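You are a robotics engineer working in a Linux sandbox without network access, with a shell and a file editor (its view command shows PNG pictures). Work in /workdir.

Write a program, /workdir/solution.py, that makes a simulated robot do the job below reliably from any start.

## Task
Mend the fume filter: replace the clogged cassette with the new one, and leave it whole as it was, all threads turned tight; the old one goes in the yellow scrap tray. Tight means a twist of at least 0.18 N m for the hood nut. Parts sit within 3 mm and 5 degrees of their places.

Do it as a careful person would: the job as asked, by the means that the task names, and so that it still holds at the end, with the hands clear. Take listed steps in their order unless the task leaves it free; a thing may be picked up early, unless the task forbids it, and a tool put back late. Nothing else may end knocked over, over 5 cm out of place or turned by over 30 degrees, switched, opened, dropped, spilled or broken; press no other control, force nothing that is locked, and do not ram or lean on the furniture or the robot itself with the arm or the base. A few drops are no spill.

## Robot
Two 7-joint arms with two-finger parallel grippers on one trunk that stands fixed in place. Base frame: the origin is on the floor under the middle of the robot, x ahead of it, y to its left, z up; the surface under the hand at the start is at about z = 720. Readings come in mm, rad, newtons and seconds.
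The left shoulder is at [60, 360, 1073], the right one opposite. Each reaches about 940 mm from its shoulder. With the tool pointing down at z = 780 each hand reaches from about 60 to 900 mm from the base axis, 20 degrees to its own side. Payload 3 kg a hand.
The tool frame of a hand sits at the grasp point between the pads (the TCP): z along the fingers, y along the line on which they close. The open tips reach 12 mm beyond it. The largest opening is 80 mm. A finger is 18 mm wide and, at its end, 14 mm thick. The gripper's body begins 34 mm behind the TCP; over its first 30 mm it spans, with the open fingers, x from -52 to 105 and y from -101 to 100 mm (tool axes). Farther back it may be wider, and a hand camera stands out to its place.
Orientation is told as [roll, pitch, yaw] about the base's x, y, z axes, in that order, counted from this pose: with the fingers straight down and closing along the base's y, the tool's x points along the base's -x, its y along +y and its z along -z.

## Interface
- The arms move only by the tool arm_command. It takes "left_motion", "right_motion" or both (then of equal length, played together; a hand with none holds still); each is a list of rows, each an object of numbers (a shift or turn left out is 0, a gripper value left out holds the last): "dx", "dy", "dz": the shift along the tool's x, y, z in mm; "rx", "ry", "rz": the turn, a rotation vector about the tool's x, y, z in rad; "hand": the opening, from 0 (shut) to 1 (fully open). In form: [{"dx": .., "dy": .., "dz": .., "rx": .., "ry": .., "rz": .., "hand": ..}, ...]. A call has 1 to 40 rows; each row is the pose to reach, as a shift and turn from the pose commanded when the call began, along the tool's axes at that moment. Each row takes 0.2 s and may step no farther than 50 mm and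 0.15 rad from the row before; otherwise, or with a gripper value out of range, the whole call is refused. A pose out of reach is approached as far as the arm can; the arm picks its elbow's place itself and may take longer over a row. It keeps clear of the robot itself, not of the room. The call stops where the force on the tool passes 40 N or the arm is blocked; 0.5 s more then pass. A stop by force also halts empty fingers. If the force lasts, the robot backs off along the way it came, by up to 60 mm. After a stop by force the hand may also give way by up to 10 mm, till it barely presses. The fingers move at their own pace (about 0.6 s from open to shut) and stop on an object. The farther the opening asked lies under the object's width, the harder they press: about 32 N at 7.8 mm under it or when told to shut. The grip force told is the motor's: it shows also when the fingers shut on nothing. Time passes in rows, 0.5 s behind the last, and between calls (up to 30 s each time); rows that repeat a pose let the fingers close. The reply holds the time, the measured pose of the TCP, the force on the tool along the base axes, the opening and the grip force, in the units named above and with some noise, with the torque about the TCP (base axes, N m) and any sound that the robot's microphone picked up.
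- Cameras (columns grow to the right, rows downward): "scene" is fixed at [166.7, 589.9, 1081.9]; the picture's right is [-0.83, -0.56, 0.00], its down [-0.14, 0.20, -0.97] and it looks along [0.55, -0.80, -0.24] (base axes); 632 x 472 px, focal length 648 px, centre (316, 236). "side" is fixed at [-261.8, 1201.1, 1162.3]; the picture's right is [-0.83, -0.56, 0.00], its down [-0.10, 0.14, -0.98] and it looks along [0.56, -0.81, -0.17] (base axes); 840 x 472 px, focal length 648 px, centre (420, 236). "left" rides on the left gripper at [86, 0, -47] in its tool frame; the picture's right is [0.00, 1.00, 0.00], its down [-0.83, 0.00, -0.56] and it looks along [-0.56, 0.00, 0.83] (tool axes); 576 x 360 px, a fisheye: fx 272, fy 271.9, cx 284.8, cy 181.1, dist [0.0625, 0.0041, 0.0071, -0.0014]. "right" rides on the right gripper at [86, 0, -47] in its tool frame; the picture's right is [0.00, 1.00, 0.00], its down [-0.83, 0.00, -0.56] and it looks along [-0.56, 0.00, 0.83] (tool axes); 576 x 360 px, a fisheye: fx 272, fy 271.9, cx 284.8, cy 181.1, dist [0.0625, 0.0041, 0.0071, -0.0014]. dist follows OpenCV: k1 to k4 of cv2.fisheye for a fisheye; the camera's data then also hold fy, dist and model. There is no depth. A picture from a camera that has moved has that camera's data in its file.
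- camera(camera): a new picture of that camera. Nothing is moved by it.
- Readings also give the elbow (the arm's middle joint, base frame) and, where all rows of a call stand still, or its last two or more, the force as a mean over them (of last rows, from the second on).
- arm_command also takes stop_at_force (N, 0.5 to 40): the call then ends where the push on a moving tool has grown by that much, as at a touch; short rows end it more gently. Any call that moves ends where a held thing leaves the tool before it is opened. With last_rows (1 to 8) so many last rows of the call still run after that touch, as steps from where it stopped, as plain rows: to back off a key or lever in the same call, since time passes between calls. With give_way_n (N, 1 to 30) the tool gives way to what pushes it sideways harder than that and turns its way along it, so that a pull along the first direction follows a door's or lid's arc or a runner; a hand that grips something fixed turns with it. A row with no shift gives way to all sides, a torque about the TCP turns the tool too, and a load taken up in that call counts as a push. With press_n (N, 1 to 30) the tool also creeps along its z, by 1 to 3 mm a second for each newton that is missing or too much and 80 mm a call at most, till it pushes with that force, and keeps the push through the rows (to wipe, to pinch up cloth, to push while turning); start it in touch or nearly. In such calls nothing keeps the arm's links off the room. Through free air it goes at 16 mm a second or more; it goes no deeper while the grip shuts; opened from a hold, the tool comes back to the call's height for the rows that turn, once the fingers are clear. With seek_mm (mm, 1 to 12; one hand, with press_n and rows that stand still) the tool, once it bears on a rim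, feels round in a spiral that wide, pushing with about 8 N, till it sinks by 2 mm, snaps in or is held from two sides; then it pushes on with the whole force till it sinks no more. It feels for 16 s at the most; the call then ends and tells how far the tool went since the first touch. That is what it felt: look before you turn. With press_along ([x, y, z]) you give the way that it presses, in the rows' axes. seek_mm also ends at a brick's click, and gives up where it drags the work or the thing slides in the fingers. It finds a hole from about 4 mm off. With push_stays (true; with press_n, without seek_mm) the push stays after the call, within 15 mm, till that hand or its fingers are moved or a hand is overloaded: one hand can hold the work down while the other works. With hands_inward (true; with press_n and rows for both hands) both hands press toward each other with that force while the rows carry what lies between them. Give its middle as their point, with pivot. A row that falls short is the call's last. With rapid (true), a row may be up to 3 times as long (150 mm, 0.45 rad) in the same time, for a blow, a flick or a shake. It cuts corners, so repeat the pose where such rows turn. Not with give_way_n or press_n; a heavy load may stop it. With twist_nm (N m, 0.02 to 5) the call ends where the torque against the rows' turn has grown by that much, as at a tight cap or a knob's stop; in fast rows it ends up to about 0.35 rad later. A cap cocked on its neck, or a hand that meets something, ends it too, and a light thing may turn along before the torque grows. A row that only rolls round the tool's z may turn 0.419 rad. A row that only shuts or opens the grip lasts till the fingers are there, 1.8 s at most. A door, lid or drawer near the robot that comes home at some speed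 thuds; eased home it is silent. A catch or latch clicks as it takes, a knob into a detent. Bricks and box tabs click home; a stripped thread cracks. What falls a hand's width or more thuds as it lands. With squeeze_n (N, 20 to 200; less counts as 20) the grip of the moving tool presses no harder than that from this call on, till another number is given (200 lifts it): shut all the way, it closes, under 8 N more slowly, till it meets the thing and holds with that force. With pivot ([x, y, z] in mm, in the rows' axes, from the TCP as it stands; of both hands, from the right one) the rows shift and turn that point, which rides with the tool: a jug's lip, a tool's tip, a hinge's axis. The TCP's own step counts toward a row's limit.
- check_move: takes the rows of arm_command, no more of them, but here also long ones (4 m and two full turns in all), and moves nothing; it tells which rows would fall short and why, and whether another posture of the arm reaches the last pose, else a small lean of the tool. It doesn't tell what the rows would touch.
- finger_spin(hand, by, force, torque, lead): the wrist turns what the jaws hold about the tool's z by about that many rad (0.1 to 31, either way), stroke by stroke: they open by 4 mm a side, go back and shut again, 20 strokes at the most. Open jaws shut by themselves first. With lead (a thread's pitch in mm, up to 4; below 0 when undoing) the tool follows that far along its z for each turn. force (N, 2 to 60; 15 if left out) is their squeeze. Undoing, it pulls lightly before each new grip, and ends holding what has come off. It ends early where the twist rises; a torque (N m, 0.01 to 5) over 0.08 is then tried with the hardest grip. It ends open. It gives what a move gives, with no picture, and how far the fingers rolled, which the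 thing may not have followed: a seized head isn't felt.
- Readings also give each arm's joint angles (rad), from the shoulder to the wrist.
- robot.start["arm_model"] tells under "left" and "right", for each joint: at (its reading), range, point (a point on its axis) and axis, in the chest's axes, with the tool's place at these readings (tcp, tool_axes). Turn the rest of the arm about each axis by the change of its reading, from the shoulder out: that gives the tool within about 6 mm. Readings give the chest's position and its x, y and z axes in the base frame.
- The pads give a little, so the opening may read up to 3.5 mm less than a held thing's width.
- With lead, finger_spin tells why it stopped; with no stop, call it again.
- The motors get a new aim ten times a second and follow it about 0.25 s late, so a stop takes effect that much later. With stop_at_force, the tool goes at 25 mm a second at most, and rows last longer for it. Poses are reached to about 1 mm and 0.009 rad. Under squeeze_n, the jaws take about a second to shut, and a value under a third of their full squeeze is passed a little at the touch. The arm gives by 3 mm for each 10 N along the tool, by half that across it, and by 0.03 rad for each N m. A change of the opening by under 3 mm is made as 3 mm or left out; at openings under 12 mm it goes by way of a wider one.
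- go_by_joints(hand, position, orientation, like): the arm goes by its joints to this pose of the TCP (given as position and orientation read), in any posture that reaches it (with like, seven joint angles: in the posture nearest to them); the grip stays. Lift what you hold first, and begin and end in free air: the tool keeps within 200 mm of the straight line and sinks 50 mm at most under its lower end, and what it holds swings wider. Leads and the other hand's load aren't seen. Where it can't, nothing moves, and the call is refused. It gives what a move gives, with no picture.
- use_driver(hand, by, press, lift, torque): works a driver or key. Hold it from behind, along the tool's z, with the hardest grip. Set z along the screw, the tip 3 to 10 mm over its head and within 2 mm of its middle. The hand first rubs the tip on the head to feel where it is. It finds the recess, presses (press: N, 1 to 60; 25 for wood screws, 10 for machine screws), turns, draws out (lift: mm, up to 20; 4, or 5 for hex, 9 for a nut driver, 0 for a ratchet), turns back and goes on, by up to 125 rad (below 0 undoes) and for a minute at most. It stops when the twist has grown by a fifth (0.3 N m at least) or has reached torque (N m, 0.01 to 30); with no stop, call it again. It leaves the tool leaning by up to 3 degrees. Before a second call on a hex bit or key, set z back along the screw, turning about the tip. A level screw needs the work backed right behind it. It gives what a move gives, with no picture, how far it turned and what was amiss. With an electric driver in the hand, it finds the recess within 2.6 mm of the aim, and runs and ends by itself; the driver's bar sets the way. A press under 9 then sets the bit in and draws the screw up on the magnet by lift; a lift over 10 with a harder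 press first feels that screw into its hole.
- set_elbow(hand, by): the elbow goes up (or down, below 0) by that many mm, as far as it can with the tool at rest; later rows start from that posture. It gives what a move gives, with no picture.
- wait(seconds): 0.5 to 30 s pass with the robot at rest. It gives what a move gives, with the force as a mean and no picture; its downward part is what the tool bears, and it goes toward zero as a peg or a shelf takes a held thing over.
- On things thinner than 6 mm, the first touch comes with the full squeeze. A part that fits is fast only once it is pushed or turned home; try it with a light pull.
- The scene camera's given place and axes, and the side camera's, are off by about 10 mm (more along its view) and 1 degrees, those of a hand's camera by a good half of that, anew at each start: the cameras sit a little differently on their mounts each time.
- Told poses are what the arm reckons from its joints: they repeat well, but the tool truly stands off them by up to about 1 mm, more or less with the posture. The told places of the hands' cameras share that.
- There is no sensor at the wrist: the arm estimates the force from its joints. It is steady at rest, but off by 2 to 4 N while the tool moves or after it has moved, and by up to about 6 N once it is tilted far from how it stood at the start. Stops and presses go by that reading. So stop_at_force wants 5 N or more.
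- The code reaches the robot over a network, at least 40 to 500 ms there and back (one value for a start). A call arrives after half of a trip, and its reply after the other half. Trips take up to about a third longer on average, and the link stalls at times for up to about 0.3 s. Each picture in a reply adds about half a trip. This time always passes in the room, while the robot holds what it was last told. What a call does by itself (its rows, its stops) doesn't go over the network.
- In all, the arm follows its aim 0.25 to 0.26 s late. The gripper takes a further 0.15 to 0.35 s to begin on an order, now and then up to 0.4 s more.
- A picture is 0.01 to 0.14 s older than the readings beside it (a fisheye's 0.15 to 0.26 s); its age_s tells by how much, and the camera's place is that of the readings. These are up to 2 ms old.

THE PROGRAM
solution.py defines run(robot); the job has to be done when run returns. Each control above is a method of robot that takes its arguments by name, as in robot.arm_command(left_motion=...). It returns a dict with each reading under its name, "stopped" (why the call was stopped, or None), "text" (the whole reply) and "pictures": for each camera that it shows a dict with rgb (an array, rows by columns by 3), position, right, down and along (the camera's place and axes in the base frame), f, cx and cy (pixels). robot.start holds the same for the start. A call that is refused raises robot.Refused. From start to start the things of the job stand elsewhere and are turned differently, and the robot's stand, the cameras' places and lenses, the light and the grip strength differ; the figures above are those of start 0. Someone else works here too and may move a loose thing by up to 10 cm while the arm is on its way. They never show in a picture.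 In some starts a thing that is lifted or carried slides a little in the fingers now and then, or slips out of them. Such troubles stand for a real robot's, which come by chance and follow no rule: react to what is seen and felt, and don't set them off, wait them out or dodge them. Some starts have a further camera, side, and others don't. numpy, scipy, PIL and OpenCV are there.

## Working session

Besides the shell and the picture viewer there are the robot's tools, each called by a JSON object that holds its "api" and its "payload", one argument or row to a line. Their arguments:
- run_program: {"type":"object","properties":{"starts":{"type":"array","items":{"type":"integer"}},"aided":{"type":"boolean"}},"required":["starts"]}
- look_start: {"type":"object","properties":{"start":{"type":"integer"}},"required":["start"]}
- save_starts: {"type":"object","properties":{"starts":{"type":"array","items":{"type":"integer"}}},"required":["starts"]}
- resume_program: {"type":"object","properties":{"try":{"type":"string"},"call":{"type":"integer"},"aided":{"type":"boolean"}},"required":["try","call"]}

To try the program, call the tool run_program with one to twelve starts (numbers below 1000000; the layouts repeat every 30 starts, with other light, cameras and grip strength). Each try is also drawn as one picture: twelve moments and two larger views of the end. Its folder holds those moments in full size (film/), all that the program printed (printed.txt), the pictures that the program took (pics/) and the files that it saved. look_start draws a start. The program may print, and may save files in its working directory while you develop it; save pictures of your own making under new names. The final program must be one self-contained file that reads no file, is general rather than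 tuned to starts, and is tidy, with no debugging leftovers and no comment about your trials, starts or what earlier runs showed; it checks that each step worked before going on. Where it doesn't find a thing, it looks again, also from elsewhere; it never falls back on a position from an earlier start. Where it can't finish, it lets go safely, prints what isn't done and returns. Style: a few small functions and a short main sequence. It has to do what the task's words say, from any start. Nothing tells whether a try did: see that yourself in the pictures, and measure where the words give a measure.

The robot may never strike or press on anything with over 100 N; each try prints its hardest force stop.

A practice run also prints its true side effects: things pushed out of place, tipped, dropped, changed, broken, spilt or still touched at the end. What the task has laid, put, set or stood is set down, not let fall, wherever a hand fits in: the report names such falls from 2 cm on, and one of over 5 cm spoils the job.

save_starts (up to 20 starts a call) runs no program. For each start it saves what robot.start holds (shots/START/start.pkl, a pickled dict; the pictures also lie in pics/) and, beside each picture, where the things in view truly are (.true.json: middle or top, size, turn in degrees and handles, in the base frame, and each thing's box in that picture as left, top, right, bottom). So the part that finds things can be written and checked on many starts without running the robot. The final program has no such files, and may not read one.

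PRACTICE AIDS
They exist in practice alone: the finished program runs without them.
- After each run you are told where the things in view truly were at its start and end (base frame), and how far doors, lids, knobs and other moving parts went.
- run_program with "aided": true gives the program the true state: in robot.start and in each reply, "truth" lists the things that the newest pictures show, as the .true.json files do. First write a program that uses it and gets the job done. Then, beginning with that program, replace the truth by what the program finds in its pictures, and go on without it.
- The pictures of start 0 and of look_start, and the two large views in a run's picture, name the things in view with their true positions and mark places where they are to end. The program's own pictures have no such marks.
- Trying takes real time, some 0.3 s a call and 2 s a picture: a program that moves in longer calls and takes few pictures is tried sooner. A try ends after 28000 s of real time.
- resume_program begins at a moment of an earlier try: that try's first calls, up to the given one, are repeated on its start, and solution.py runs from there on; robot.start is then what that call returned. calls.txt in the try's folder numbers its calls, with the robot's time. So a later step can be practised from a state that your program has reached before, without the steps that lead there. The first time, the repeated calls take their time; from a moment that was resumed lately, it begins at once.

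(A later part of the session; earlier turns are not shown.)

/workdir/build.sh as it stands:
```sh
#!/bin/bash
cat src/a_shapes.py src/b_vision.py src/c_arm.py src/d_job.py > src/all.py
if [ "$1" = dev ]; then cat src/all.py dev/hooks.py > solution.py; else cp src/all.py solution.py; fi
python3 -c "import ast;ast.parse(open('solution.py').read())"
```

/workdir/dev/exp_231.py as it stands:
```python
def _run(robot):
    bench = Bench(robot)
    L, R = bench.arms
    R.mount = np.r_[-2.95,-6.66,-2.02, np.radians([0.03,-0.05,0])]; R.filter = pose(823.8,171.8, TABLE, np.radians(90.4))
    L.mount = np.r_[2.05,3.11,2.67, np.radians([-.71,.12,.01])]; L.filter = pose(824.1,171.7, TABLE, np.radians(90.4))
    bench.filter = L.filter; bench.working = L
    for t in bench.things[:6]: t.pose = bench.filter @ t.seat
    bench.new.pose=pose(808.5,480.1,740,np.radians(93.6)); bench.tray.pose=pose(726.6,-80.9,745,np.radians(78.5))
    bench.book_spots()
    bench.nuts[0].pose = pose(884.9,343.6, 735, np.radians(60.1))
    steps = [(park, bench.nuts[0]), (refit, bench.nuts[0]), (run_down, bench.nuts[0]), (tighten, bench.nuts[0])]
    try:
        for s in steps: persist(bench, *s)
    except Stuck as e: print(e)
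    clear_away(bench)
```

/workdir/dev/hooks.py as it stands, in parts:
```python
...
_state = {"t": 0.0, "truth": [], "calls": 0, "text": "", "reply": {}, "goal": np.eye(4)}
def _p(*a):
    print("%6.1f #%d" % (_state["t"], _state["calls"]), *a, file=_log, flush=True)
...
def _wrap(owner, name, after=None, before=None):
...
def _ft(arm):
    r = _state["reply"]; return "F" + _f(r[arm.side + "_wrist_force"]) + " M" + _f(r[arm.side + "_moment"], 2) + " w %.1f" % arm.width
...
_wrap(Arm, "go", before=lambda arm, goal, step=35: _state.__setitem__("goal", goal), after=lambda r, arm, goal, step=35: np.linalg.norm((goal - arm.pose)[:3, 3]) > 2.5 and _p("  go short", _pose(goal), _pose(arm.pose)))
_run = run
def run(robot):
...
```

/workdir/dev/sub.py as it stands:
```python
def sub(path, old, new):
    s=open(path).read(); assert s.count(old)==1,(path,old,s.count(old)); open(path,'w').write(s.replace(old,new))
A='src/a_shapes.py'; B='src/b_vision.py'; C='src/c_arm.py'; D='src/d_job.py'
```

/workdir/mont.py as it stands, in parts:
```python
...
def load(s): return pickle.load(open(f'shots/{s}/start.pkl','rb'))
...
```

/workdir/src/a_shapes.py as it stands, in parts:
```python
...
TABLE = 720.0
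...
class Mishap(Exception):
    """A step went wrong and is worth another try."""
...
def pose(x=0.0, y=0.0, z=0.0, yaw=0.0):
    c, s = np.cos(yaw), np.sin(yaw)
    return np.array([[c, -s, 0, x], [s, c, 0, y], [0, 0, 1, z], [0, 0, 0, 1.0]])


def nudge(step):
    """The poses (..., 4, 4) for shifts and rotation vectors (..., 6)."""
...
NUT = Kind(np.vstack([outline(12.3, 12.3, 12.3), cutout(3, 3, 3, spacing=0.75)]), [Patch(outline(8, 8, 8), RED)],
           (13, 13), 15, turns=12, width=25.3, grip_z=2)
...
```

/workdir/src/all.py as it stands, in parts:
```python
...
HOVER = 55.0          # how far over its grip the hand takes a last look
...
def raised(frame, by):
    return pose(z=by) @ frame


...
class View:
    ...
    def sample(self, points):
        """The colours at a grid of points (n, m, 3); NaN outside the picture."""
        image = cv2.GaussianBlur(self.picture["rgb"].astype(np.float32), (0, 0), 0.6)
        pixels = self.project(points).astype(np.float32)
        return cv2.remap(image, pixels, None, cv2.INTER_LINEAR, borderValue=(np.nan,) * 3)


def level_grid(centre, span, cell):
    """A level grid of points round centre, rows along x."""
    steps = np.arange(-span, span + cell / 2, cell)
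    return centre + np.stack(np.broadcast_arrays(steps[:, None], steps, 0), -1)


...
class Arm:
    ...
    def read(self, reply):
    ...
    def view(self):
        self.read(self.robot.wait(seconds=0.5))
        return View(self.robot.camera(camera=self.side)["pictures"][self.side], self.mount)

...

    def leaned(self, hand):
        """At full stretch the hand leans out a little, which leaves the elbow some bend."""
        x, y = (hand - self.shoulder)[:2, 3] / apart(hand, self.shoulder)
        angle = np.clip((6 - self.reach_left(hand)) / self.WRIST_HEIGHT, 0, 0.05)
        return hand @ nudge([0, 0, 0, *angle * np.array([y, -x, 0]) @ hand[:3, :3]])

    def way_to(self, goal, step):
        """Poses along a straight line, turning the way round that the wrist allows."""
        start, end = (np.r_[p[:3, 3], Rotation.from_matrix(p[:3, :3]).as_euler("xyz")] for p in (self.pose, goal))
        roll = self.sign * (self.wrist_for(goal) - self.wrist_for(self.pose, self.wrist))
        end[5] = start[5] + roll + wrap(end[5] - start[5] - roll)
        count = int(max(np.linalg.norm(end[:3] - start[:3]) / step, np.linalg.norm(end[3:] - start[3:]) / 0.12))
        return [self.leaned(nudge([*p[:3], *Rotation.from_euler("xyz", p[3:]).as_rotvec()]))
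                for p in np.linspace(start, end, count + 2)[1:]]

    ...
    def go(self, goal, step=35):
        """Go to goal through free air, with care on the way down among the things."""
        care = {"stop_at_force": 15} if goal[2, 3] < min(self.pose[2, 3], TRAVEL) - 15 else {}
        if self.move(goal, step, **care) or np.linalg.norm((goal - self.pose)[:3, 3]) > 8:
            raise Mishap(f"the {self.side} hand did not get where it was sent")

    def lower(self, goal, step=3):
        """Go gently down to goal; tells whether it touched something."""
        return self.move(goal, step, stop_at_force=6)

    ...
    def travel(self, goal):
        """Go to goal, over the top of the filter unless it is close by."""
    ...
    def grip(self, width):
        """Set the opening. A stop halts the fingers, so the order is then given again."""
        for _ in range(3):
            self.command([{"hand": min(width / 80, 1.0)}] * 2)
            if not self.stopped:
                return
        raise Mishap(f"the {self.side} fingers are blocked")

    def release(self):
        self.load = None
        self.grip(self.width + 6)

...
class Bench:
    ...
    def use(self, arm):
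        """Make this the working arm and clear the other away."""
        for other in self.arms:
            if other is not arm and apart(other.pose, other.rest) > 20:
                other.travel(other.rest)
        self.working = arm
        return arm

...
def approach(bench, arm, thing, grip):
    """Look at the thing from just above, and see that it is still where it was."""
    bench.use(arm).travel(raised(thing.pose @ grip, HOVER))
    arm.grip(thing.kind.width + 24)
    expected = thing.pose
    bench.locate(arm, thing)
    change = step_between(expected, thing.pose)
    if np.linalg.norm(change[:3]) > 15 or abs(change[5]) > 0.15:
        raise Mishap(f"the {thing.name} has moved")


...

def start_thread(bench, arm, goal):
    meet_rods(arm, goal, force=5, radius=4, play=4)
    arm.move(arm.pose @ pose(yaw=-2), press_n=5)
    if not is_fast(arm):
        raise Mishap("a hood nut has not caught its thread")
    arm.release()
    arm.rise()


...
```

```bash
cd /workdir; python3 - <<'E'
exec(open('dev/sub.py').read())
sub(D,'''def start_thread(bench, arm, goal):
''','''def is_upside_down(arm):
    """Tells whether the nut in the fingers shows its brass boss instead of its red top."""
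    red, green, blue = arm.view().sample(level_grid(arm.load.pose[:3, 3], 5, 1)).mean(axis=(0, 1))
    return green - blue > 0.15 * red


def turn_over(bench, giver):
    """Pass the nut to the other hand, which takes it from the far side with its fingers crosswise."""
    nut, taker = giver.load, next(arm for arm in bench.arms if arm is not giver)
    give, get = (arm.facing(pitch) @ pose(z=NUT.thick / 2 + NUT.grip_z)
                 for arm, pitch in ((giver, -0.5), (taker, np.pi / 2 - 0.5)))
    giver.travel(give)
    taker.travel(get @ pose(z=60))
    taker.grip(NUT.width + 24)
    taker.lower(get)
    taker.grip(0)
    keeper, other = (taker, giver) if abs(taker.width - NUT.width) < 3.5 else (giver, taker)
    other.release()
    keeper.load, keeper.hold, bench.working = nut, pose(z=-NUT.grip_z), keeper
    other.go(other.pose @ pose(z=80), 10)
    bench.use(keeper)


def start_thread(bench, arm, goal):
    if is_upside_down(arm):
        turn_over(bench, arm)
        raise Mishap("a hood nut lay upside down")
''')
sub(C,'''    def leaned(self, hand):
''','''    def facing(self, pitch):
        """The pose high over the mat in which the hand points at the other arm."""
        middle = pose(*(self.filter @ pose(y=130))[:2, 3], TABLE + 330)
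        return middle @ nudge([0, 0, 0, 0, pitch, 0]) @ nudge([0, 0, 0, -self.sign * np.pi / 2, 0, 0])

    def leaned(self, hand):
''')
E
python3 - <<'E'
s=open('/workdir/dev/hooks.py').read()
s=s.replace('''_run = run''','''_wrap(None, "is_upside_down", after=lambda r, arm: r and _p("  upside down"))
_wrap(None, "turn_over", after=lambda r, b, arm: _p("  turned over by", b.working.side, _ft(b.working), [np.round(_state["reply"][a.side + "_joint angles"], 2) for a in b.arms]))
_run = run''',1)
open('/workdir/dev/hooks.py','w').write(s)
E
./build.sh dev; sed -n '100,112p' runs/049_start231/calls.txt; head -3 runs/049_start231/calls.txt
```

```text
100 382.5 s camera
101 383.8 s arm_command
102 386.9 s arm_command
103 388.1 s arm_command
104 389.6 s arm_command
105 390.7 s wait
106 390.9 s camera
107 393.0 s arm_command
108 395.2 s arm_command
109 400.2 s arm_command
110 401.5 s arm_command
111 402.6 s wait
112 402.8 s camera
1 1.1 s wait
2 1.3 s camera
3 14.2 s arm_command
```

```bash
cd /workdir; sed -i 's/pose(884.9,343.6, 735, np.radians(60.1))/pose(807.9,321.8, 735, 0)/; s/steps = \[(park, bench.nuts\[0\]), /steps = [/' dev/exp_231.py; cat src/all.py dev/hooks.py dev/exp_231.py > solution.py
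```

```text
(no output)
```

{"api": "resume_program", "payload": {
  "try": "049_start231",
  "call": 106,
  "aided": true
}}

```text
start 231: the program crashed; ended at 568 s after 89 calls; force stops 0; side effects: ff nut0 is still touched; picture: runs/050_start231/film.png
truly, at the start (base frame, mm): carbon cassette middle [825.0, 170.0, 780.0], turned -90.0 degrees; new cassette middle [811.0, 479.0, 730.0], turned -87.0 degrees; fleece cassette middle [825.0, 170.0, 820.0], turned -90.0 degrees; inlet hood middle [825.0, 170.0, 847.0], turned -90.0 degrees; hood nut middle [825.0, 236.0, 845.0], turned -90.0 degrees; hood nut middle [825.0, 104.0, 845.0], turned -90.0 degrees; clogged cassette middle [825.0, 170.0, 800.0], turned -90.0 degrees; yellow scrap tray top [723.0, -84.0, 724.0], turned -102.0 degrees; yellow scrap tray middle [723.0, -84.0, 732.0], turned -102.0 degrees
truly, at the end (base frame, mm): carbon cassette middle [825.0, 170.0, 780.0], turned -90.0 degrees; new cassette middle [811.0, 479.0, 730.0], turned -87.0 degrees; fleece cassette middle [825.0, 170.0, 820.0], turned -90.0 degrees; inlet hood middle [825.0, 170.0, 847.0], turned -90.0 degrees; hood nut middle [694.0, 169.0, 1051.0], turned -179.0 degrees; hood nut middle [825.0, 104.0, 845.0], turned -90.0 degrees; clogged cassette middle [825.0, 170.0, 800.0], turned -90.0 degrees; yellow scrap tray middle [723.0, -84.0, 732.0], turned -102.0 degrees; leaflet middle [1009.0, 5.0, 853.0], turned -90.0 degrees
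truly, parts that move: vacuum former sheet frame slides from 0 (shut) to 190 (open) mm: 190 at the start, 190 to 190 on the way, 190 at the end
Traceback (most recent call last):
  File "solution.py", line 1070, in run
    _run(_Robot(robot))
    ~~~~^^^^^^^^^^^^^^^
  File "solution.py", line 1086, in _run
    for s in steps: persist(bench, *s)
                    ~~~~~~~^^^^^^^^^^^
  File "solution.py", line 1035, in g
    r = f(*a, **k)
  File "solution.py", line 953, in persist
    recover(bench, thing)
    ~~~~~~~^^^^^^^^^^^^^^
  File "solution.py", line 1035, in g
    r = f(*a, **k)
  File "solution.py", line 869, in recover
    set_down(bench, arm, spots[bench.ease(arm, thing, spots, np.linalg.inv(arm.hold)[None]).argmax()])
    ~~~~~~~~^^^^^^^^^^^^^^^^^^^^^^^^^^^^^^^^^^^^^^^^^^^^^^^^^^^^^^^^^^^^^^^^^^^^^^^^^^^^^^^^^^^^^^^^^^
  File "solution.py", line 1035, in g
    r = f(*a, **k)
  File "solution.py", line 777, in set_down
    hold_over(arm, raised(goal, 28))
    ~~~~~~~~~^^^^^^^^^^^^^^^^^^^^^^^
  File "solution.py", line 1035, in g
    r = f(*a, **k)
  File "solution.py", line 759, in hold_over
    arm.travel(raised(place, 12) @ np.linalg.inv(before))
    ~~~~~~~~~~^^^^^^^^^^^^^^^^^^^^^^^^^^^^^^^^^^^^^^^^^^^
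  File "solution.py", line 429, in travel
    self.go(raised(goal, TRAVEL - goal[2, 3]), step)
    ~~~~~~~^^^^^^^^^^^^^^^^^^^^^^^^^^^^^^^^^^^^^^^^^
  File "solution.py", line 1035, in g
    r = f(*a, **k)
  File "solution.py", line 412, in go
    if self.move(goal, step, **care) or np.linalg.norm((goal - self.pose)[:3, 3]) > 8:
       ~~~~~~~~~^^^^^^^^^^^^^^^^^^^^
  File "solution.py", line 1035, in g
    r = f(*a, **k)
  File "solution.py", line 404, in move
    self.command([dict(zip(("dx", "dy", "dz", "rx", "ry", "rz"), s.tolist())) for s in steps], **options)
    ~~~~~~~~~~~~^^^^^^^^^^^^^^^^^^^^^^^^^^^^^^^^^^^^^^^^^^^^^^^^^^^^^^^^^^^^^^^^^^^^^^^^^^^^^^^^^^^^^^^^^
  File "solution.py", line 351, in command
    self.read(self.robot.arm_command(**{f"{self.side}_motion": rows}, **options))
              ~~~~~~~~~~~~~~~~~~~~~~^^^^^^^^^^^^^^^^^^^^^^^^^^^^^^^^^^^^^^^^^^^^
  File "solution.py", line 1018, in call
    r = f(**k)
Refused: row 5 steps farther than a row can; nothing moved
```

```bash
cd /workdir; cut -c1-240 runs/050_start231/log.txt | head -70
```

```text
   0.0 #0 ===== refit hood nut
   0.0 #0 carry left grip [0.0 0.0 2.0][0.0 0.0 -90.0] goal [823.6 237.7 853.0][0.0 0.0 30.4] ease 10.0 start_thread
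 400.2 #6    search z 735 span 130 -> 0.42
 406.9 #10   locate hood nut [872.9 332.3 735.0][0.0 0.0 0.0] est-true [-2.1 0.3 0.5] dyaw 77.0 tilt 180
 406.9 #10 !! Mishap the hood nut has moved in approach
 406.9 #10 --- recover hood nut
 410.4 #13   locate hood nut [873.1 332.4 735.0][0.0 0.0 0.0] est-true [-1.9 0.4 0.5] dyaw 77.0 tilt 180
 410.4 #13   way_out left [0.0 0.0 12.0][0.0 0.0 30.0] goal [833.1 332.4 735.0][0.0 0.0 0.0] ease -15.2
 410.4 #13 carry left grip [-3.8 1.4 3.0][-0.0 -21.8 -20.0] goal [808.1 321.6 735.0][0.0 0.0 -29.6] ease -4.5 set_down
 414.6 #14   go short [869.3 333.8 900.0][-0.0 -21.8 -20.0] [868.6 332.1 902.2][0.1 -21.7 -20.1]
 419.6 #15   go short [869.3 333.8 793.0][-0.0 -21.8 -20.0] [869.9 335.9 795.7][-1.4 -21.9 -19.6]
 422.2 #18    search z 735 span 130 -> 0.35
 422.2 #18   locate hood nut [867.3 335.6 735.0][0.0 0.0 0.0] est-true [-7.7 3.6 0.5] dyaw 77.0 tilt 180
 424.5 #19   go short [863.5 337.0 768.0][-0.0 -21.8 -20.0] [863.1 339.7 766.2][0.1 -21.5 -19.9]
 427.7 #21   lower True off [0.5 2.3 4.6] F[-0.1 1.1 -0.2] M[-0.03 -0.02 -0.01] w 49.0 
 428.7 #22   lower False off [0.7 2.7 2.9] F[0.4 5.5 2.6] M[-0.39 0.25 -0.19] w 49.0 
 430.4 #23 !! Mishap the fingers missed the hood nut in take
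 430.4 #23 --- recover hood nut
 434.3 #25   go short [864.7 339.3 900.0][-0.5 -22.1 -20.1] [863.4 334.2 896.6][0.2 -21.9 -19.8]
 435.5 #27   locate hood nut [882.8 331.5 735.0][0.0 0.0 0.0] est-true [-3.2 2.5 0.5] dyaw -80.0 tilt 180
 437.1 #29   locate hood nut [882.9 331.3 735.0][0.0 0.0 0.0] est-true [-3.1 2.3 0.5] dyaw -80.0 tilt 180
 438.7 #31    search z 740 span 130 -> 0.11
 443.9 #34   locate new cassette [810.3 480.2 740.0][0.0 0.0 93.7] est-true [-0.7 1.2 0.0] dyaw 0.7 tilt 0
 447.8 #36    search z 745 span 130 -> 0.49
 452.9 #37   go short [682.9 -41.0 1075.0][0.0 0.0 0.0] [685.0 -39.9 1076.1][0.2 0.1 0.3]
 454.1 #39   locate scrap tray [725.3 -82.3 745.0][0.0 0.0 78.8] est-true [2.3 1.7 0.5] dyaw 0.8 tilt 0
 454.1 #39   way_out left [0.0 0.0 12.0][0.0 0.0 -30.0] goal [832.9 331.3 735.0][0.0 0.0 0.0] ease -25.0
 454.1 #39 carry left grip [-3.8 -1.4 3.0][-0.0 -21.8 20.0] goal [808.1 321.6 735.0][0.0 0.0 -59.6] ease -3.8 set_down
 464.0 #40   go short [879.2 329.9 900.0][-0.0 -21.8 20.0] [878.9 327.3 897.7][-0.3 -21.6 20.1]
 472.2 #44    search z 735 span 130 -> 0.27
 477.3 #48    search z 735 span 450 -> 0.53
 477.3 #48   locate hood nut [884.3 330.9 735.0][0.0 0.0 0.0] est-true [-1.7 1.9 0.5] dyaw -80.0 tilt 180
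 489.0 #52   lower False off [0.7 -0.2 0.2] F[0.3 -0.3 -0.1] M[0.11 0.09 -0.02] w 49.0 
 495.1 #54   taken F[1.4 -0.5 0.0] M[0.11 0.18 -0.09] w 24.4 est-true [-0.9 0.8 0.8] dyaw -80.0 tilt 180
 504.4 #58    refine 0.50 [-0.0 -0.1 -0.6 -0.0 -0.0 -0.0]
 505.8 #59   hold_over slide 0.6 hold [2.6 -0.0 -4.3][-7.8 20.4 -21.4] est-true [-1.3 2.6 0.3] dyaw -79.9 tilt 180
 508.9 #60   lower True off [0.4 -0.3 10.4] F[-0.7 -0.4 0.4] M[0.10 0.04 0.07] w 24.4 est-true [-1.5 2.3 -0.1] dyaw -80.5 tilt 180
 512.8 #64    search z 735 span 130 -> 0.30
 518.8 #68   locate hood nut [807.8 319.2 735.0][0.0 0.0 -59.5] est-true [-1.2 0.2 0.5] dyaw -80.5 tilt 180
 518.8 #68 carry left grip [0.0 0.0 2.0][0.0 0.0 -30.0] goal [823.6 237.7 853.0][0.0 0.0 -29.6] ease 10.0 start_thread
 531.5 #73    search z 735 span 130 -> 0.44
 531.5 #73   locate hood nut [808.2 321.7 735.0][0.0 0.0 -59.5] est-true [-0.8 2.7 0.5] dyaw -80.5 tilt 180
 536.7 #76   lower False off [-0.3 0.0 0.2] F[1.3 0.4 -0.7] M[0.09 0.14 0.04] w 49.5 
 542.2 #78   taken F[0.5 0.8 -1.6] M[-0.02 0.09 -0.05] w 25.0 est-true [-0.2 2.6 0.0] dyaw -80.4 tilt 180
 543.3 #80   upside down
 558.1 #84   lower False off [0.6 -0.1 0.3] F[-0.6 0.6 -1.9] M[0.23 -0.25 0.47] w 49.0 
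 567.3 #88   turned over by right F[-0.6 1.3 -1.3] M[0.27 -0.25 0.38] w 25.4 [array([-1.1 , -1.22,  0.82,  2.61,  0.76,  1.6 , -0.71]), array([ 0.51,  0.77, -0.  ,  1.38,  1.87,  1.15,  0.43])]
 567.3 #88 !! Mishap a hood nut lay upside down in start_thread
 567.3 #88 --- recover hood nut
 567.3 #89 REFUSED arm_command row 5 steps farther than a row can; nothing moved
 567.3 #89 END last goal [729.9 51.0 900.0][0.0 0.0 60.4]
```

View /workdir/runs/050_start231/film.png

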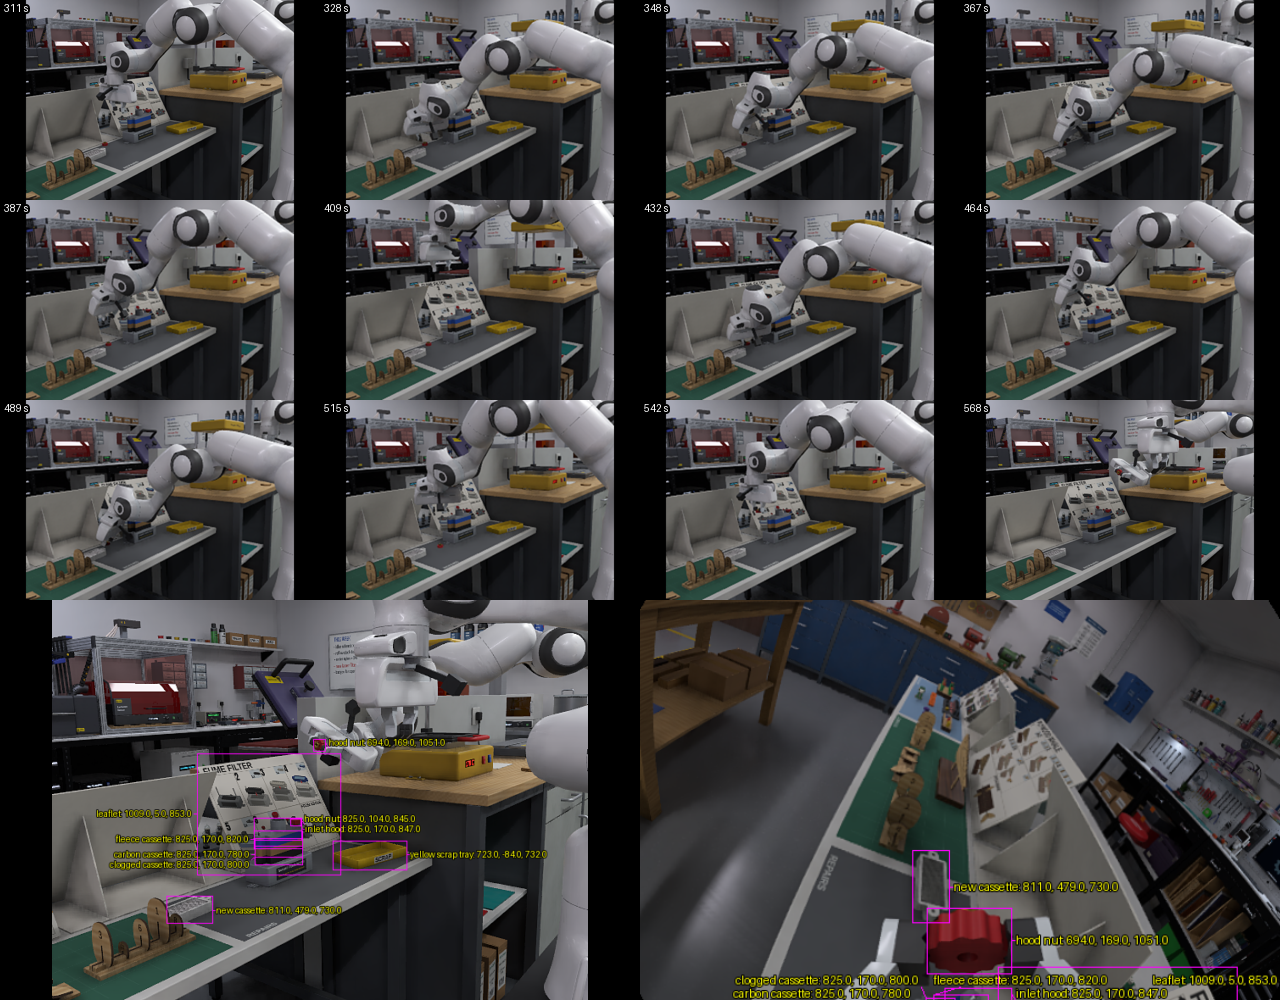

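```bash
cd /workdir; python3 - <<'E'
exec(open('dev/sub.py').read())
sub(C,"np.linalg.norm(end[3:] - start[3:]) / 0.12))","abs(end[3:] - start[3:]).sum() / 0.12))")
sub(D,'''    bench.use(arm).travel(raised(thing.pose @ grip, HOVER))
''','''    bench.use(arm).travel(raised(thing.pose @ grip, HOVER + 110 * grip[2, 0]))  # a slant lowers the camera
''')
E
./build.sh dev; cat src/all.py dev/hooks.py dev/exp_231.py > solution.py
```

```text
(no output)
```

{"api": "resume_program", "payload": {
  "try": "049_start231",
  "call": 106,
  "aided": true
}}

```text
start 231: the program crashed; ended at 647 s after 134 calls; force stops 0; side effects: ff nut0 is still touched; picture: runs/051_start231/film.png
truly, at the start (base frame, mm): carbon cassette middle [825.0, 170.0, 780.0], turned -90.0 degrees; new cassette middle [811.0, 479.0, 730.0], turned -87.0 degrees; fleece cassette middle [825.0, 170.0, 820.0], turned -90.0 degrees; inlet hood middle [825.0, 170.0, 847.0], turned -90.0 degrees; hood nut middle [825.0, 236.0, 845.0], turned -90.0 degrees; hood nut middle [825.0, 104.0, 845.0], turned -90.0 degrees; clogged cassette middle [825.0, 170.0, 800.0], turned -90.0 degrees; yellow scrap tray top [723.0, -84.0, 724.0], turned -102.0 degrees; yellow scrap tray middle [723.0, -84.0, 732.0], turned -102.0 degrees
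truly, at the end (base frame, mm): carbon cassette middle [825.0, 170.0, 780.0], turned -90.0 degrees; new cassette middle [811.0, 479.0, 730.0], turned -87.0 degrees; fleece cassette middle [825.0, 170.0, 820.0], turned -90.0 degrees; inlet hood middle [825.0, 170.0, 847.0], turned -90.0 degrees; hood nut middle [697.0, 141.0, 1014.0], turned 71.0 degrees; hood nut middle [825.0, 104.0, 845.0], turned -89.0 degrees; clogged cassette middle [825.0, 170.0, 800.0], turned -90.0 degrees; yellow scrap tray middle [723.0, -84.0, 732.0], turned -102.0 degrees; leaflet middle [1009.0, 5.0, 853.0], turned -90.0 degrees
truly, parts that move: vacuum former sheet frame slides from 0 (shut) to 190 (open) mm: 190 at the start, 190 to 190 on the way, 190 at the end
Traceback (most recent call last):
  File "solution.py", line 1070, in run
    _run(_Robot(robot))
    ~~~~^^^^^^^^^^^^^^^
  File "solution.py", line 1086, in _run
    for s in steps: persist(bench, *s)
                    ~~~~~~~^^^^^^^^^^^
  File "solution.py", line 1035, in g
    r = f(*a, **k)
  File "solution.py", line 953, in persist
    recover(bench, thing)
    ~~~~~~~^^^^^^^^^^^^^^
  File "solution.py", line 1035, in g
    r = f(*a, **k)
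  File "solution.py", line 869, in recover
    set_down(bench, arm, spots[bench.ease(arm, thing, spots, np.linalg.inv(arm.hold)[None]).argmax()])
    ~~~~~~~~^^^^^^^^^^^^^^^^^^^^^^^^^^^^^^^^^^^^^^^^^^^^^^^^^^^^^^^^^^^^^^^^^^^^^^^^^^^^^^^^^^^^^^^^^^
  File "solution.py", line 1035, in g
    r = f(*a, **k)
  File "solution.py", line 777, in set_down
    hold_over(arm, raised(goal, 28))
    ~~~~~~~~~^^^^^^^^^^^^^^^^^^^^^^^
  File "solution.py", line 1035, in g
    r = f(*a, **k)
  File "solution.py", line 759, in hold_over
    arm.travel(raised(place, 12) @ np.linalg.inv(before))
    ~~~~~~~~~~^^^^^^^^^^^^^^^^^^^^^^^^^^^^^^^^^^^^^^^^^^^
  File "solution.py", line 429, in travel
    self.go(raised(goal, TRAVEL - goal[2, 3]), step)
    ~~~~~~~^^^^^^^^^^^^^^^^^^^^^^^^^^^^^^^^^^^^^^^^^
  File "solution.py", line 1035, in g
    r = f(*a, **k)
  File "solution.py", line 412, in go
    if self.move(goal, step, **care) or np.linalg.norm((goal - self.pose)[:3, 3]) > 8:
       ~~~~~~~~~^^^^^^^^^^^^^^^^^^^^
  File "solution.py", line 1035, in g
    r = f(*a, **k)
  File "solution.py", line 404, in move
    self.command([dict(zip(("dx", "dy", "dz", "rx", "ry", "rz"), s.tolist())) for s in steps], **options)
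    ~~~~~~~~~~~~^^^^^^^^^^^^^^^^^^^^^^^^^^^^^^^^^^^^^^^^^^^^^^^^^^^^^^^^^^^^^^^^^^^^^^^^^^^^^^^^^^^^^^^^^
  File "solution.py", line 351, in command
    self.read(self.robot.arm_command(**{f"{self.side}_motion": rows}, **options))
              ~~~~~~~~~~~~~~~~~~~~~~^^^^^^^^^^^^^^^^^^^^^^^^^^^^^^^^^^^^^^^^^^^^
  File "solution.py", line 1018, in call
    r = f(**k)
Refused: row 1 steps farther than a row can; nothing moved
```

```bash
cd /workdir; cut -c1-200 runs/051_start231/log.txt | head -70
```

```text
   0.0 #0 ===== refit hood nut
   0.0 #0 carry left grip [0.0 0.0 2.0][0.0 0.0 -90.0] goal [823.6 237.7 853.0][0.0 0.0 30.4] ease 10.0 start_thread
 401.1 #6    search z 735 span 130 -> 0.36
 407.9 #10   locate hood nut [872.5 331.9 735.0][0.0 0.0 0.0] est-true [-2.5 -0.1 0.5] dyaw 77.0 tilt 180
 407.9 #10 !! Mishap the hood nut has moved in approach
 407.9 #10 --- recover hood nut
 411.5 #13   locate hood nut [872.6 332.2 735.0][0.0 0.0 0.0] est-true [-2.4 0.2 0.5] dyaw 77.0 tilt 180
 411.5 #13   way_out left [0.0 0.0 12.0][0.0 0.0 30.0] goal [832.6 332.2 735.0][0.0 0.0 0.0] ease -14.8
 411.5 #13 carry left grip [-3.8 1.4 3.0][-0.0 -21.8 -20.0] goal [808.1 321.6 735.0][0.0 0.0 -29.6] ease -4.7 set_down
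 422.3 #18    search z 735 span 130 -> 0.42
 422.3 #18   locate hood nut [872.0 333.9 735.0][0.0 0.0 0.0] est-true [-3.0 1.9 0.5] dyaw 77.0 tilt 180
 426.1 #19   go short [868.2 335.3 768.0][-0.0 -21.8 -20.0] [869.1 338.3 769.6][-1.3 -21.8 -19.6]
 428.4 #21   lower True off [0.6 3.2 28.1] F[-0.3 1.5 0.5] M[-0.04 0.05 -0.03] w 49.0 
 429.9 #22   lower True off [0.6 3.1 18.8] F[0.1 2.9 -0.2] M[-0.15 -0.01 -0.11] w 49.0 
 431.0 #23   lower True off [1.1 3.0 18.4] F[1.0 2.9 -1.0] M[-0.18 0.13 -0.08] w 49.0 
 431.0 #23 !! Mishap something is in the way at the hood nut in straddle
 431.0 #23 --- recover hood nut
 435.4 #27   locate hood nut [872.4 333.6 735.0][0.0 0.0 0.0] est-true [-2.6 1.6 0.5] dyaw 77.0 tilt 180
 437.0 #29   locate hood nut [872.6 333.6 735.0][0.0 0.0 0.0] est-true [-2.4 1.6 0.5] dyaw 77.0 tilt 180
 438.6 #31    search z 740 span 130 -> 0.11
 443.5 #34   locate new cassette [810.3 480.2 740.0][0.0 0.0 93.6] est-true [-0.7 1.2 0.0] dyaw 0.6 tilt 0
 447.8 #36    search z 745 span 130 -> 0.47
 453.3 #39   locate scrap tray [725.4 -82.4 745.0][0.0 0.0 78.6] est-true [2.4 1.6 0.5] dyaw 0.6 tilt 0
 453.3 #39   way_out left [0.0 0.0 12.0][0.0 0.0 0.0] goal [832.6 333.6 735.0][0.0 0.0 0.0] ease -15.2
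 453.3 #39 carry left grip [-3.8 1.4 3.0][-0.0 -21.8 -20.0] goal [808.1 321.6 735.0][0.0 0.0 -29.6] ease -3.3 set_down
 468.7 #44    search z 735 span 130 -> 0.42
 468.7 #44   locate hood nut [871.9 334.0 735.0][0.0 0.0 0.0] est-true [-3.1 2.0 0.5] dyaw 77.0 tilt 180
 472.5 #45   go short [868.2 335.4 768.0][-0.0 -21.8 -20.0] [868.2 338.5 769.4][-1.3 -22.0 -19.4]
 475.0 #47   lower True off [1.0 2.9 23.7] F[0.5 -0.1 -0.8] M[0.12 0.05 -0.02] w 49.0 
 476.4 #48   lower True off [0.9 3.3 16.5] F[-1.0 2.3 1.1] M[-0.05 0.01 -0.17] w 49.0 
 477.6 #49   lower True off [1.8 3.0 16.6] F[0.7 5.3 1.9] M[-0.30 0.07 -0.19] w 49.0 
 477.6 #49 !! Mishap something is in the way at the hood nut in straddle
 477.6 #49 --- recover hood nut
 480.7 #51   go short [869.8 338.6 900.0][-0.6 -21.7 -19.7] [868.5 335.6 899.4][0.0 -21.6 -19.9]
 481.8 #53   locate hood nut [872.2 333.3 735.0][0.0 0.0 0.0] est-true [-2.8 1.3 0.5] dyaw 77.0 tilt 180
 481.8 #53   way_out left [0.0 0.0 12.0][0.0 0.0 -30.0] goal [833.5 343.6 735.0][0.0 0.0 0.0] ease -14.3
 481.8 #53 carry left grip [-3.8 1.4 3.0][-0.0 -21.8 -20.0] goal [808.1 321.6 735.0][0.0 0.0 -29.6] ease -3.7 set_down
 490.3 #57    search z 735 span 130 -> 0.42
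 490.3 #57   locate hood nut [872.3 333.9 735.0][0.0 0.0 0.0] est-true [-2.7 1.9 0.5] dyaw 77.0 tilt 180
 494.0 #58   go short [868.5 335.2 768.0][-0.0 -21.8 -20.0] [869.0 338.3 769.7][-1.0 -21.8 -19.6]
 496.4 #60   lower True off [0.6 2.8 25.1] F[-0.2 -1.3 -0.6] M[0.17 -0.10 0.01] w 49.0 
 497.8 #61   lower True off [1.2 3.4 18.2] F[0.3 0.5 0.4] M[0.01 0.03 0.06] w 49.0 
 499.2 #62   lower True off [0.8 3.4 11.7] F[1.0 3.7 -0.6] M[-0.11 -0.08 -0.09] w 49.0 
 499.2 #62 !! Mishap something is in the way at the hood nut in straddle
 499.2 #62 --- recover hood nut
 502.9 #64   go short [869.4 338.5 900.0][-0.8 -22.0 -19.8] [868.1 334.5 900.3][0.1 -21.9 -20.0]
 504.1 #66   locate hood nut [872.1 333.3 735.0][0.0 0.0 0.0] est-true [-2.9 1.3 0.5] dyaw 77.0 tilt 180
 504.1 #66   way_out left [0.0 0.0 12.0][0.0 0.0 -30.0] goal [833.5 343.7 735.0][0.0 0.0 0.0] ease -14.3
 504.1 #66 carry left grip [-3.8 1.4 3.0][-0.0 -21.8 -20.0] goal [808.1 321.6 735.0][0.0 0.0 -29.6] ease -3.6 set_down
 512.8 #70    search z 735 span 130 -> 0.44
 512.8 #70   locate hood nut [871.9 333.7 735.0][0.0 0.0 0.0] est-true [-3.1 1.7 0.5] dyaw 77.0 tilt 180
 516.2 #71 !! Mishap the left hand did not get where it was sent in go
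 516.2 #71 --- recover hood nut
 519.5 #73   go short [868.9 336.8 900.0][-1.5 -21.9 -19.5] [867.8 332.0 898.8][0.2 -21.8 -20.1]
 520.7 #75   locate hood nut [872.0 333.7 735.0][0.0 0.0 0.0] est-true [-3.0 1.7 0.5] dyaw 77.0 tilt 180
 520.7 #75   way_out left [0.0 0.0 12.0][0.0 0.0 -30.0] goal [833.3 344.0 735.0][0.0 0.0 0.0] ease -14.1
 520.7 #75 carry left grip [-3.8 1.4 3.0][-0.0 -21.8 -20.0] goal [808.1 321.6 735.0][0.0 0.0 -29.6] ease -3.2 set_down
 529.5 #79    search z 735 span 130 -> 0.38
 529.5 #79   locate hood nut [866.1 336.3 735.0][0.0 0.0 0.0] est-true [-8.9 4.3 0.5] dyaw 77.0 tilt 180
 536.3 #82   lower False off [0.7 1.1 1.4] F[0.5 5.4 3.7] M[-0.42 0.26 -0.06] w 49.0 
 538.0 #83 !! Mishap the fingers missed the hood nut in take
 538.0 #83 --- recover hood nut
 542.3 #85   go short [862.9 339.0 900.0][-1.0 -22.1 -19.9] [862.1 332.7 898.1][0.4 -21.7 -20.0]
 543.4 #87   locate hood nut [883.4 330.7 735.0][0.0 0.0 0.0] est-true [-2.6 1.7 0.5] dyaw 64.0 tilt 180
 543.4 #87   way_out left [0.0 0.0 12.0][0.0 0.0 -30.0] goal [833.4 330.7 735.0][0.0 0.0 0.0] ease -25.4
 543.4 #87 carry left grip [-3.8 -1.4 3.0][-0.0 -21.8 20.0] goal [808.1 321.6 735.0][0.0 0.0 -59.6] ease -3.4 set_down
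 553.7 #92    search z 735 span 130 -> 0.33
 553.7 #92   locate hood nut [883.7 330.8 735.0][0.0 0.0 0.0] est-true [-2.3 1.8 0.5] dyaw 64.0 tilt 180
 560.6 #95   lower False off [0.9 -0.4 -0.6] F[-1.4 0.0 1.4] M[-0.05 -0.09 0.11] w 49.0 
 566.1 #97   taken F[0.5 -1.5 -1.4] M[0.21 0.03 0.03] w 24.8 est-true [-0.9 1.6 -0.7] dyaw 64.0 tilt 180
```

```bash
cd /workdir; cut -c1-260 runs/051_start231/log.txt | tail -16; tail -4 runs/051_start231/calls.txt
```

```text
 576.8 #102   hold_over slide 0.5 hold [2.6 -0.0 -4.3][-7.8 20.4 -21.4] est-true [-1.3 2.8 -0.3] dyaw 64.3 tilt 180
 580.0 #103   lower True off [0.4 -0.2 9.2] F[-0.5 -0.5 1.4] M[0.17 0.14 0.00] w 24.8 est-true [-0.4 2.3 -1.3] dyaw 64.3 tilt 180
 584.4 #107    search z 735 span 130 -> 0.29
 590.3 #111   locate hood nut [807.8 319.2 735.0][0.0 0.0 -59.7] no truth
 590.3 #111 carry left grip [0.0 0.0 2.0][0.0 0.0 -30.0] goal [823.6 237.7 853.0][0.0 0.0 -29.6] ease 10.0 start_thread
 602.6 #116    search z 735 span 130 -> 0.51
 602.6 #116   locate hood nut [807.7 321.5 735.0][0.0 0.0 -59.7] no truth
 607.6 #119   lower False off [0.8 0.1 0.6] F[-0.2 0.0 0.1] M[0.10 0.02 0.06] w 48.8 
 613.1 #121   taken F[0.6 0.3 -0.2] M[-0.10 0.02 -0.09] w 24.7 est-true [-0.6 2.8 0.5] dyaw 64.3 tilt 180
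 614.3 #123   upside down
 634.1 #128   lower False off [0.1 0.1 0.3] F[-0.9 1.1 -1.4] M[0.18 -0.29 0.41] w 49.0 
 644.3 #132   turned over by right F[-0.5 2.0 -1.6] M[0.34 -0.06 0.43] w 25.1 [array([-0.95, -1.09,  0.75,  2.62,  0.65,  1.5 , -0.6 ]), array([0.5 , 0.76, 0.01, 1.39, 1.86, 1.14, 0.43])]
 644.3 #132 !! Mishap a hood nut lay upside down in start_thread
 644.3 #132 --- recover hood nut
 647.2 #134 REFUSED arm_command row 1 steps farther than a row can; nothing moved
 647.2 #134 END last goal [729.9 51.0 900.0][0.0 0.0 60.4]
236 637.6 s arm_command
237 640.0 s arm_command
238 644.3 s arm_command
239 647.2 s arm_command
```

```bash
cd /workdir; python3 - <<'E'
exec(open('dev/sub.py').read())
sub(C,'''    def facing(self, pitch):
        """The pose high over the mat in which the hand points at the other arm."""
        middle = pose(*(self.filter @ pose(y=130))[:2, 3], TABLE + 330)
        return middle @ nudge([0, 0, 0, 0, pitch, 0]) @ nudge([0, 0, 0, -self.sign * np.pi / 2, 0, 0])
''','''    def facing(self, pitch):
        """The pose over the mat, midway between the arms, in which the hand points at the other one."""
        middle = nudge([self.filter[0, 3] - 130, 0, TABLE + 330, 0, pitch, 0])
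        return middle @ nudge([0, 0, 0, -self.sign * np.pi / 2, 0, 0])
''')
sub(C,'''        self.read(self.robot.arm_command(**{f"{self.side}_motion": rows}, **options))
        if self.load and''','''        try:
            self.read(self.robot.arm_command(**{f"{self.side}_motion": rows}, **options))
        except self.robot.Refused as why:
            raise Mishap(f"a move was refused ({why})")
        if self.load and''')
E
./build.sh dev; sed -i 's/pose(807.9,321.8, 735, 0)/pose(807.8,319.2, 735, 0)/' dev/exp_231.py; cat src/all.py dev/hooks.py dev/exp_231.py > solution.py; sed -n 215,224p runs/051_start231/calls.txt
```

```text
215 589.2 s arm_command
216 590.3 s wait
217 590.5 s camera
218 595.0 s arm_command
219 600.0 s arm_command
220 601.4 s arm_command
221 602.6 s wait
222 602.7 s camera
223 604.7 s arm_command
224 605.8 s arm_command
```

{"api": "resume_program", "payload": {
  "try": "051_start231",
  "call": 222,
  "aided": true
}}

```text
start 231: the program ran to its end; ended at 985 s after 184 calls; force stops 0; side effects: none; picture: runs/052_start231/film.png
truly, at the start (base frame, mm): carbon cassette middle [825.0, 170.0, 780.0], turned -90.0 degrees; new cassette middle [811.0, 479.0, 730.0], turned -87.0 degrees; fleece cassette middle [825.0, 170.0, 820.0], turned -90.0 degrees; inlet hood middle [825.0, 170.0, 847.0], turned -90.0 degrees; hood nut middle [825.0, 236.0, 845.0], turned -90.0 degrees; hood nut middle [825.0, 104.0, 845.0], turned -90.0 degrees; clogged cassette middle [825.0, 170.0, 800.0], turned -90.0 degrees; yellow scrap tray top [723.0, -84.0, 724.0], turned -102.0 degrees; yellow scrap tray middle [723.0, -84.0, 732.0], turned -102.0 degrees
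truly, at the end (base frame, mm): 
truly, parts that move: vacuum former sheet frame slides from 0 (shut) to 190 (open) mm: 190 at the start, 190 to 190 on the way, 190 at the end
Trying again: the hood nut has moved.
Trying again: a move was refused (row 1 steps farther than a row can; nothing moved).
Trying again: the right hand did not get where it was sent.
Trying again: the right hand did not get where it was sent.
Trying again: the right hand did not get where it was sent.
Trying again: the right hand did not get where it was sent.
Trying again: the right hand did not get where it was sent.
Trying again: the hood nut slipped out of the fingers.
no try with the hood nut worked
```

```bash
cd /workdir; cut -c1-240 runs/052_start231/log.txt | head -70
```

```text
   0.0 #0 ===== refit hood nut
   0.0 #0 carry left grip [0.0 0.0 2.0][0.0 0.0 -90.0] goal [823.6 237.7 853.0][0.0 0.0 30.4] ease 10.0 start_thread
 613.2 #6    search z 735 span 130 -> 0.54
 613.2 #6   locate hood nut [857.1 343.6 735.0][0.0 0.0 0.0] no truth
 613.2 #6 !! Mishap the hood nut has moved in approach
 613.2 #6 --- recover hood nut
 618.0 #10   locate hood nut [856.7 342.9 735.0][0.0 0.0 0.0] no truth
 618.0 #10   way_out left [0.0 0.0 12.0][0.0 0.0 30.0] goal [830.7 357.9 735.0][0.0 0.0 0.0] ease 1.2
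 633.5 #15   locate hood nut [857.3 342.1 735.0][0.0 0.0 0.0] no truth
 638.9 #17   lower True off [-0.3 -0.3 5.9] F[0.2 0.1 -0.6] M[0.12 0.12 0.02] w 12.0 
 640.9 #18   move {'press_n': 5} False [832.0 357.9 746.9][-0.4 -0.3 29.7] F[1.7 -0.2 4.2] M[0.07 0.05 0.08] w 12.1
 642.4 #19   go short [832.0 357.9 801.9][-0.4 -0.3 29.7] [831.5 357.6 797.6][-0.1 -0.1 29.7]
 643.5 #21    search z 735 span 130 -> 0.50
 643.5 #21   locate hood nut [833.9 356.9 735.0][0.0 0.0 0.0] est-true [-2.1 1.9 0.5] dyaw -50.0 tilt 180
 643.5 #21 carry left grip [0.0 0.0 2.0][0.0 0.0 -90.0] goal [823.6 237.7 853.0][0.0 0.0 30.4] ease 9.6 start_thread
 657.5 #27   locate hood nut [834.6 357.8 735.0][0.0 0.0 0.0] est-true [-1.4 2.8 0.5] dyaw -50.0 tilt 180
 662.8 #30   lower False off [0.1 0.2 -1.0] F[1.1 -0.1 -0.8] M[0.14 0.21 -0.03] w 49.0 
 668.3 #32   taken F[1.6 1.2 -0.6] M[-0.16 0.20 -0.08] w 25.1 est-true [-0.3 3.4 0.0] dyaw -49.9 tilt 180
 669.4 #34   upside down
 672.5 #36 REFUSED arm_command row 1 steps farther than a row can; nothing moved
 672.5 #36 !! Mishap a move was refused (row 1 steps farther than a row can; nothing moved) in move
 672.5 #36 --- recover hood nut
 682.8 #40    refine 0.47 [-0.5 -0.8 -1.8 0.0 -0.0 -0.0]
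 684.2 #41   hold_over slide 2.0 hold [-0.0 0.0 -2.0][0.0 0.0 90.0] est-true [-0.0 2.6 -0.5] dyaw -49.5 tilt 180
 687.4 #42   lower True off [0.9 0.0 9.4] F[-0.5 -0.1 0.4] M[0.09 0.05 0.01] w 25.1 est-true [0.0 3.6 -1.1] dyaw -50.0 tilt 180
 691.4 #46    search z 735 span 130 -> 0.52
 691.4 #46   locate hood nut [806.2 321.0 735.0][0.0 0.0 -0.0] no truth
 693.0 #48   locate hood nut [806.4 321.2 735.0][0.0 0.0 -0.0] no truth
 694.6 #50    search z 740 span 130 -> 0.03
 702.2 #54   locate new cassette [810.2 480.2 740.0][0.0 0.0 93.7] no truth
 706.5 #56    search z 745 span 130 -> 0.49
 712.2 #59   locate scrap tray [725.5 -82.2 745.0][0.0 0.0 78.6] no truth
 712.2 #59 carry left grip [0.0 0.0 2.0][0.0 0.0 -90.0] goal [823.6 237.7 853.0][0.0 0.0 30.4] ease 10.0 start_thread
 728.4 #64   locate hood nut [806.1 321.2 735.0][0.0 0.0 -0.0] no truth
 733.5 #67   lower False off [-0.2 0.0 0.5] F[0.5 1.0 0.7] M[-0.08 0.12 0.02] w 49.1 
 739.0 #69   taken F[0.0 0.3 -0.1] M[0.18 0.17 -0.01] w 25.0 est-true [-0.8 3.2 0.0] dyaw -50.2 tilt 180
 740.1 #71   upside down
 751.5 #74 STOP stopped in row 11 (right hand): the arm was blocked; the commanded pose is now the measured one
 751.5 #74 !! Mishap the right hand did not get where it was sent in go
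 751.5 #74 --- recover hood nut
 766.5 #79    refine 0.44 [0.3 -0.7 -0.4 -0.0 -0.0 -0.0]
 767.9 #80   hold_over slide 0.8 hold [-0.0 0.0 -2.0][0.0 0.0 90.0] est-true [-0.3 2.8 0.4] dyaw -50.8 tilt 180
 771.0 #81   lower True off [1.3 0.3 10.2] F[1.5 0.3 1.2] M[0.08 0.14 0.04] w 25.0 est-true [-0.6 2.9 -0.3] dyaw -50.7 tilt 180
 774.9 #85    search z 735 span 130 -> 0.54
 774.9 #85   locate hood nut [807.3 320.8 735.0][0.0 0.0 0.3] est-true [-1.7 2.8 0.5] dyaw -50.7 tilt 180
 774.9 #85 carry left grip [0.0 0.0 2.0][0.0 0.0 -90.0] goal [823.6 237.7 853.0][0.0 0.0 30.4] ease 10.0 start_thread
 781.6 #90    search z 735 span 130 -> 0.51
 781.6 #90   locate hood nut [807.6 320.9 735.0][0.0 0.0 0.3] est-true [-1.4 2.9 0.5] dyaw -50.7 tilt 180
 788.3 #93   lower False off [0.4 -0.2 0.0] F[0.9 0.3 0.7] M[0.03 0.06 -0.01] w 49.0 
 793.8 #95   taken F[-1.3 0.7 -1.3] M[0.06 -0.09 -0.02] w 25.0 est-true [-0.5 2.2 -1.2] dyaw -50.7 tilt 180
 794.9 #97   upside down
 806.4 #100 STOP stopped in row 12 (right hand): the arm was blocked (hand on something outside); the commanded pose is now the measured one
 806.4 #100 !! Mishap the right hand did not get where it was sent in go
 806.4 #100 --- recover hood nut
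 821.3 #105    refine 0.45 [-0.1 -0.7 -2.2 0.0 0.0 -0.0]
 822.7 #106   hold_over slide 2.3 hold [-0.0 0.0 -2.0][0.0 0.0 90.0] est-true [-0.3 2.7 -1.4] dyaw -51.5 tilt 179
 825.9 #107   lower True off [0.7 0.0 8.9] F[0.6 0.7 1.3] M[-0.07 0.03 -0.06] w 25.0 est-true [-0.2 2.6 -1.6] dyaw -51.5 tilt 180
 830.0 #111    search z 735 span 130 -> 0.51
 830.0 #111   locate hood nut [806.2 321.8 735.0][0.0 0.0 0.5] est-true [-1.8 2.8 0.5] dyaw -51.5 tilt 180
 830.0 #111 carry left grip [0.0 0.0 2.0][0.0 0.0 -90.0] goal [823.6 237.7 853.0][0.0 0.0 30.4] ease 10.0 start_thread
 836.7 #116    search z 735 span 130 -> 0.52
 836.7 #116   locate hood nut [806.3 321.9 735.0][0.0 0.0 0.5] est-true [-1.7 2.9 0.5] dyaw -51.5 tilt 180
 842.0 #119   lower False off [-0.2 -0.2 -0.1] F[0.9 0.7 0.5] M[0.00 0.12 0.07] w 48.9 
 847.9 #121   taken F[1.7 1.1 -0.3] M[-0.01 0.25 -0.06] w 25.0 est-true [0.0 2.7 0.2] dyaw -51.5 tilt 180
 849.1 #123   upside down
 860.9 #126 STOP stopped in row 12 (right hand): the arm was blocked; the commanded pose is now the measured one
 860.9 #126 !! Mishap the right hand did not get where it was sent in go
 860.9 #126 --- recover hood nut
 875.9 #131    refine 0.45 [0.1 -0.1 -3.4 -0.0 -0.0 0.0]
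 877.3 #132   hold_over slide 3.4 hold [-0.0 0.0 -2.0][0.0 0.0 90.0] est-true [-0.0 3.0 0.3] dyaw -52.6 tilt 179
```

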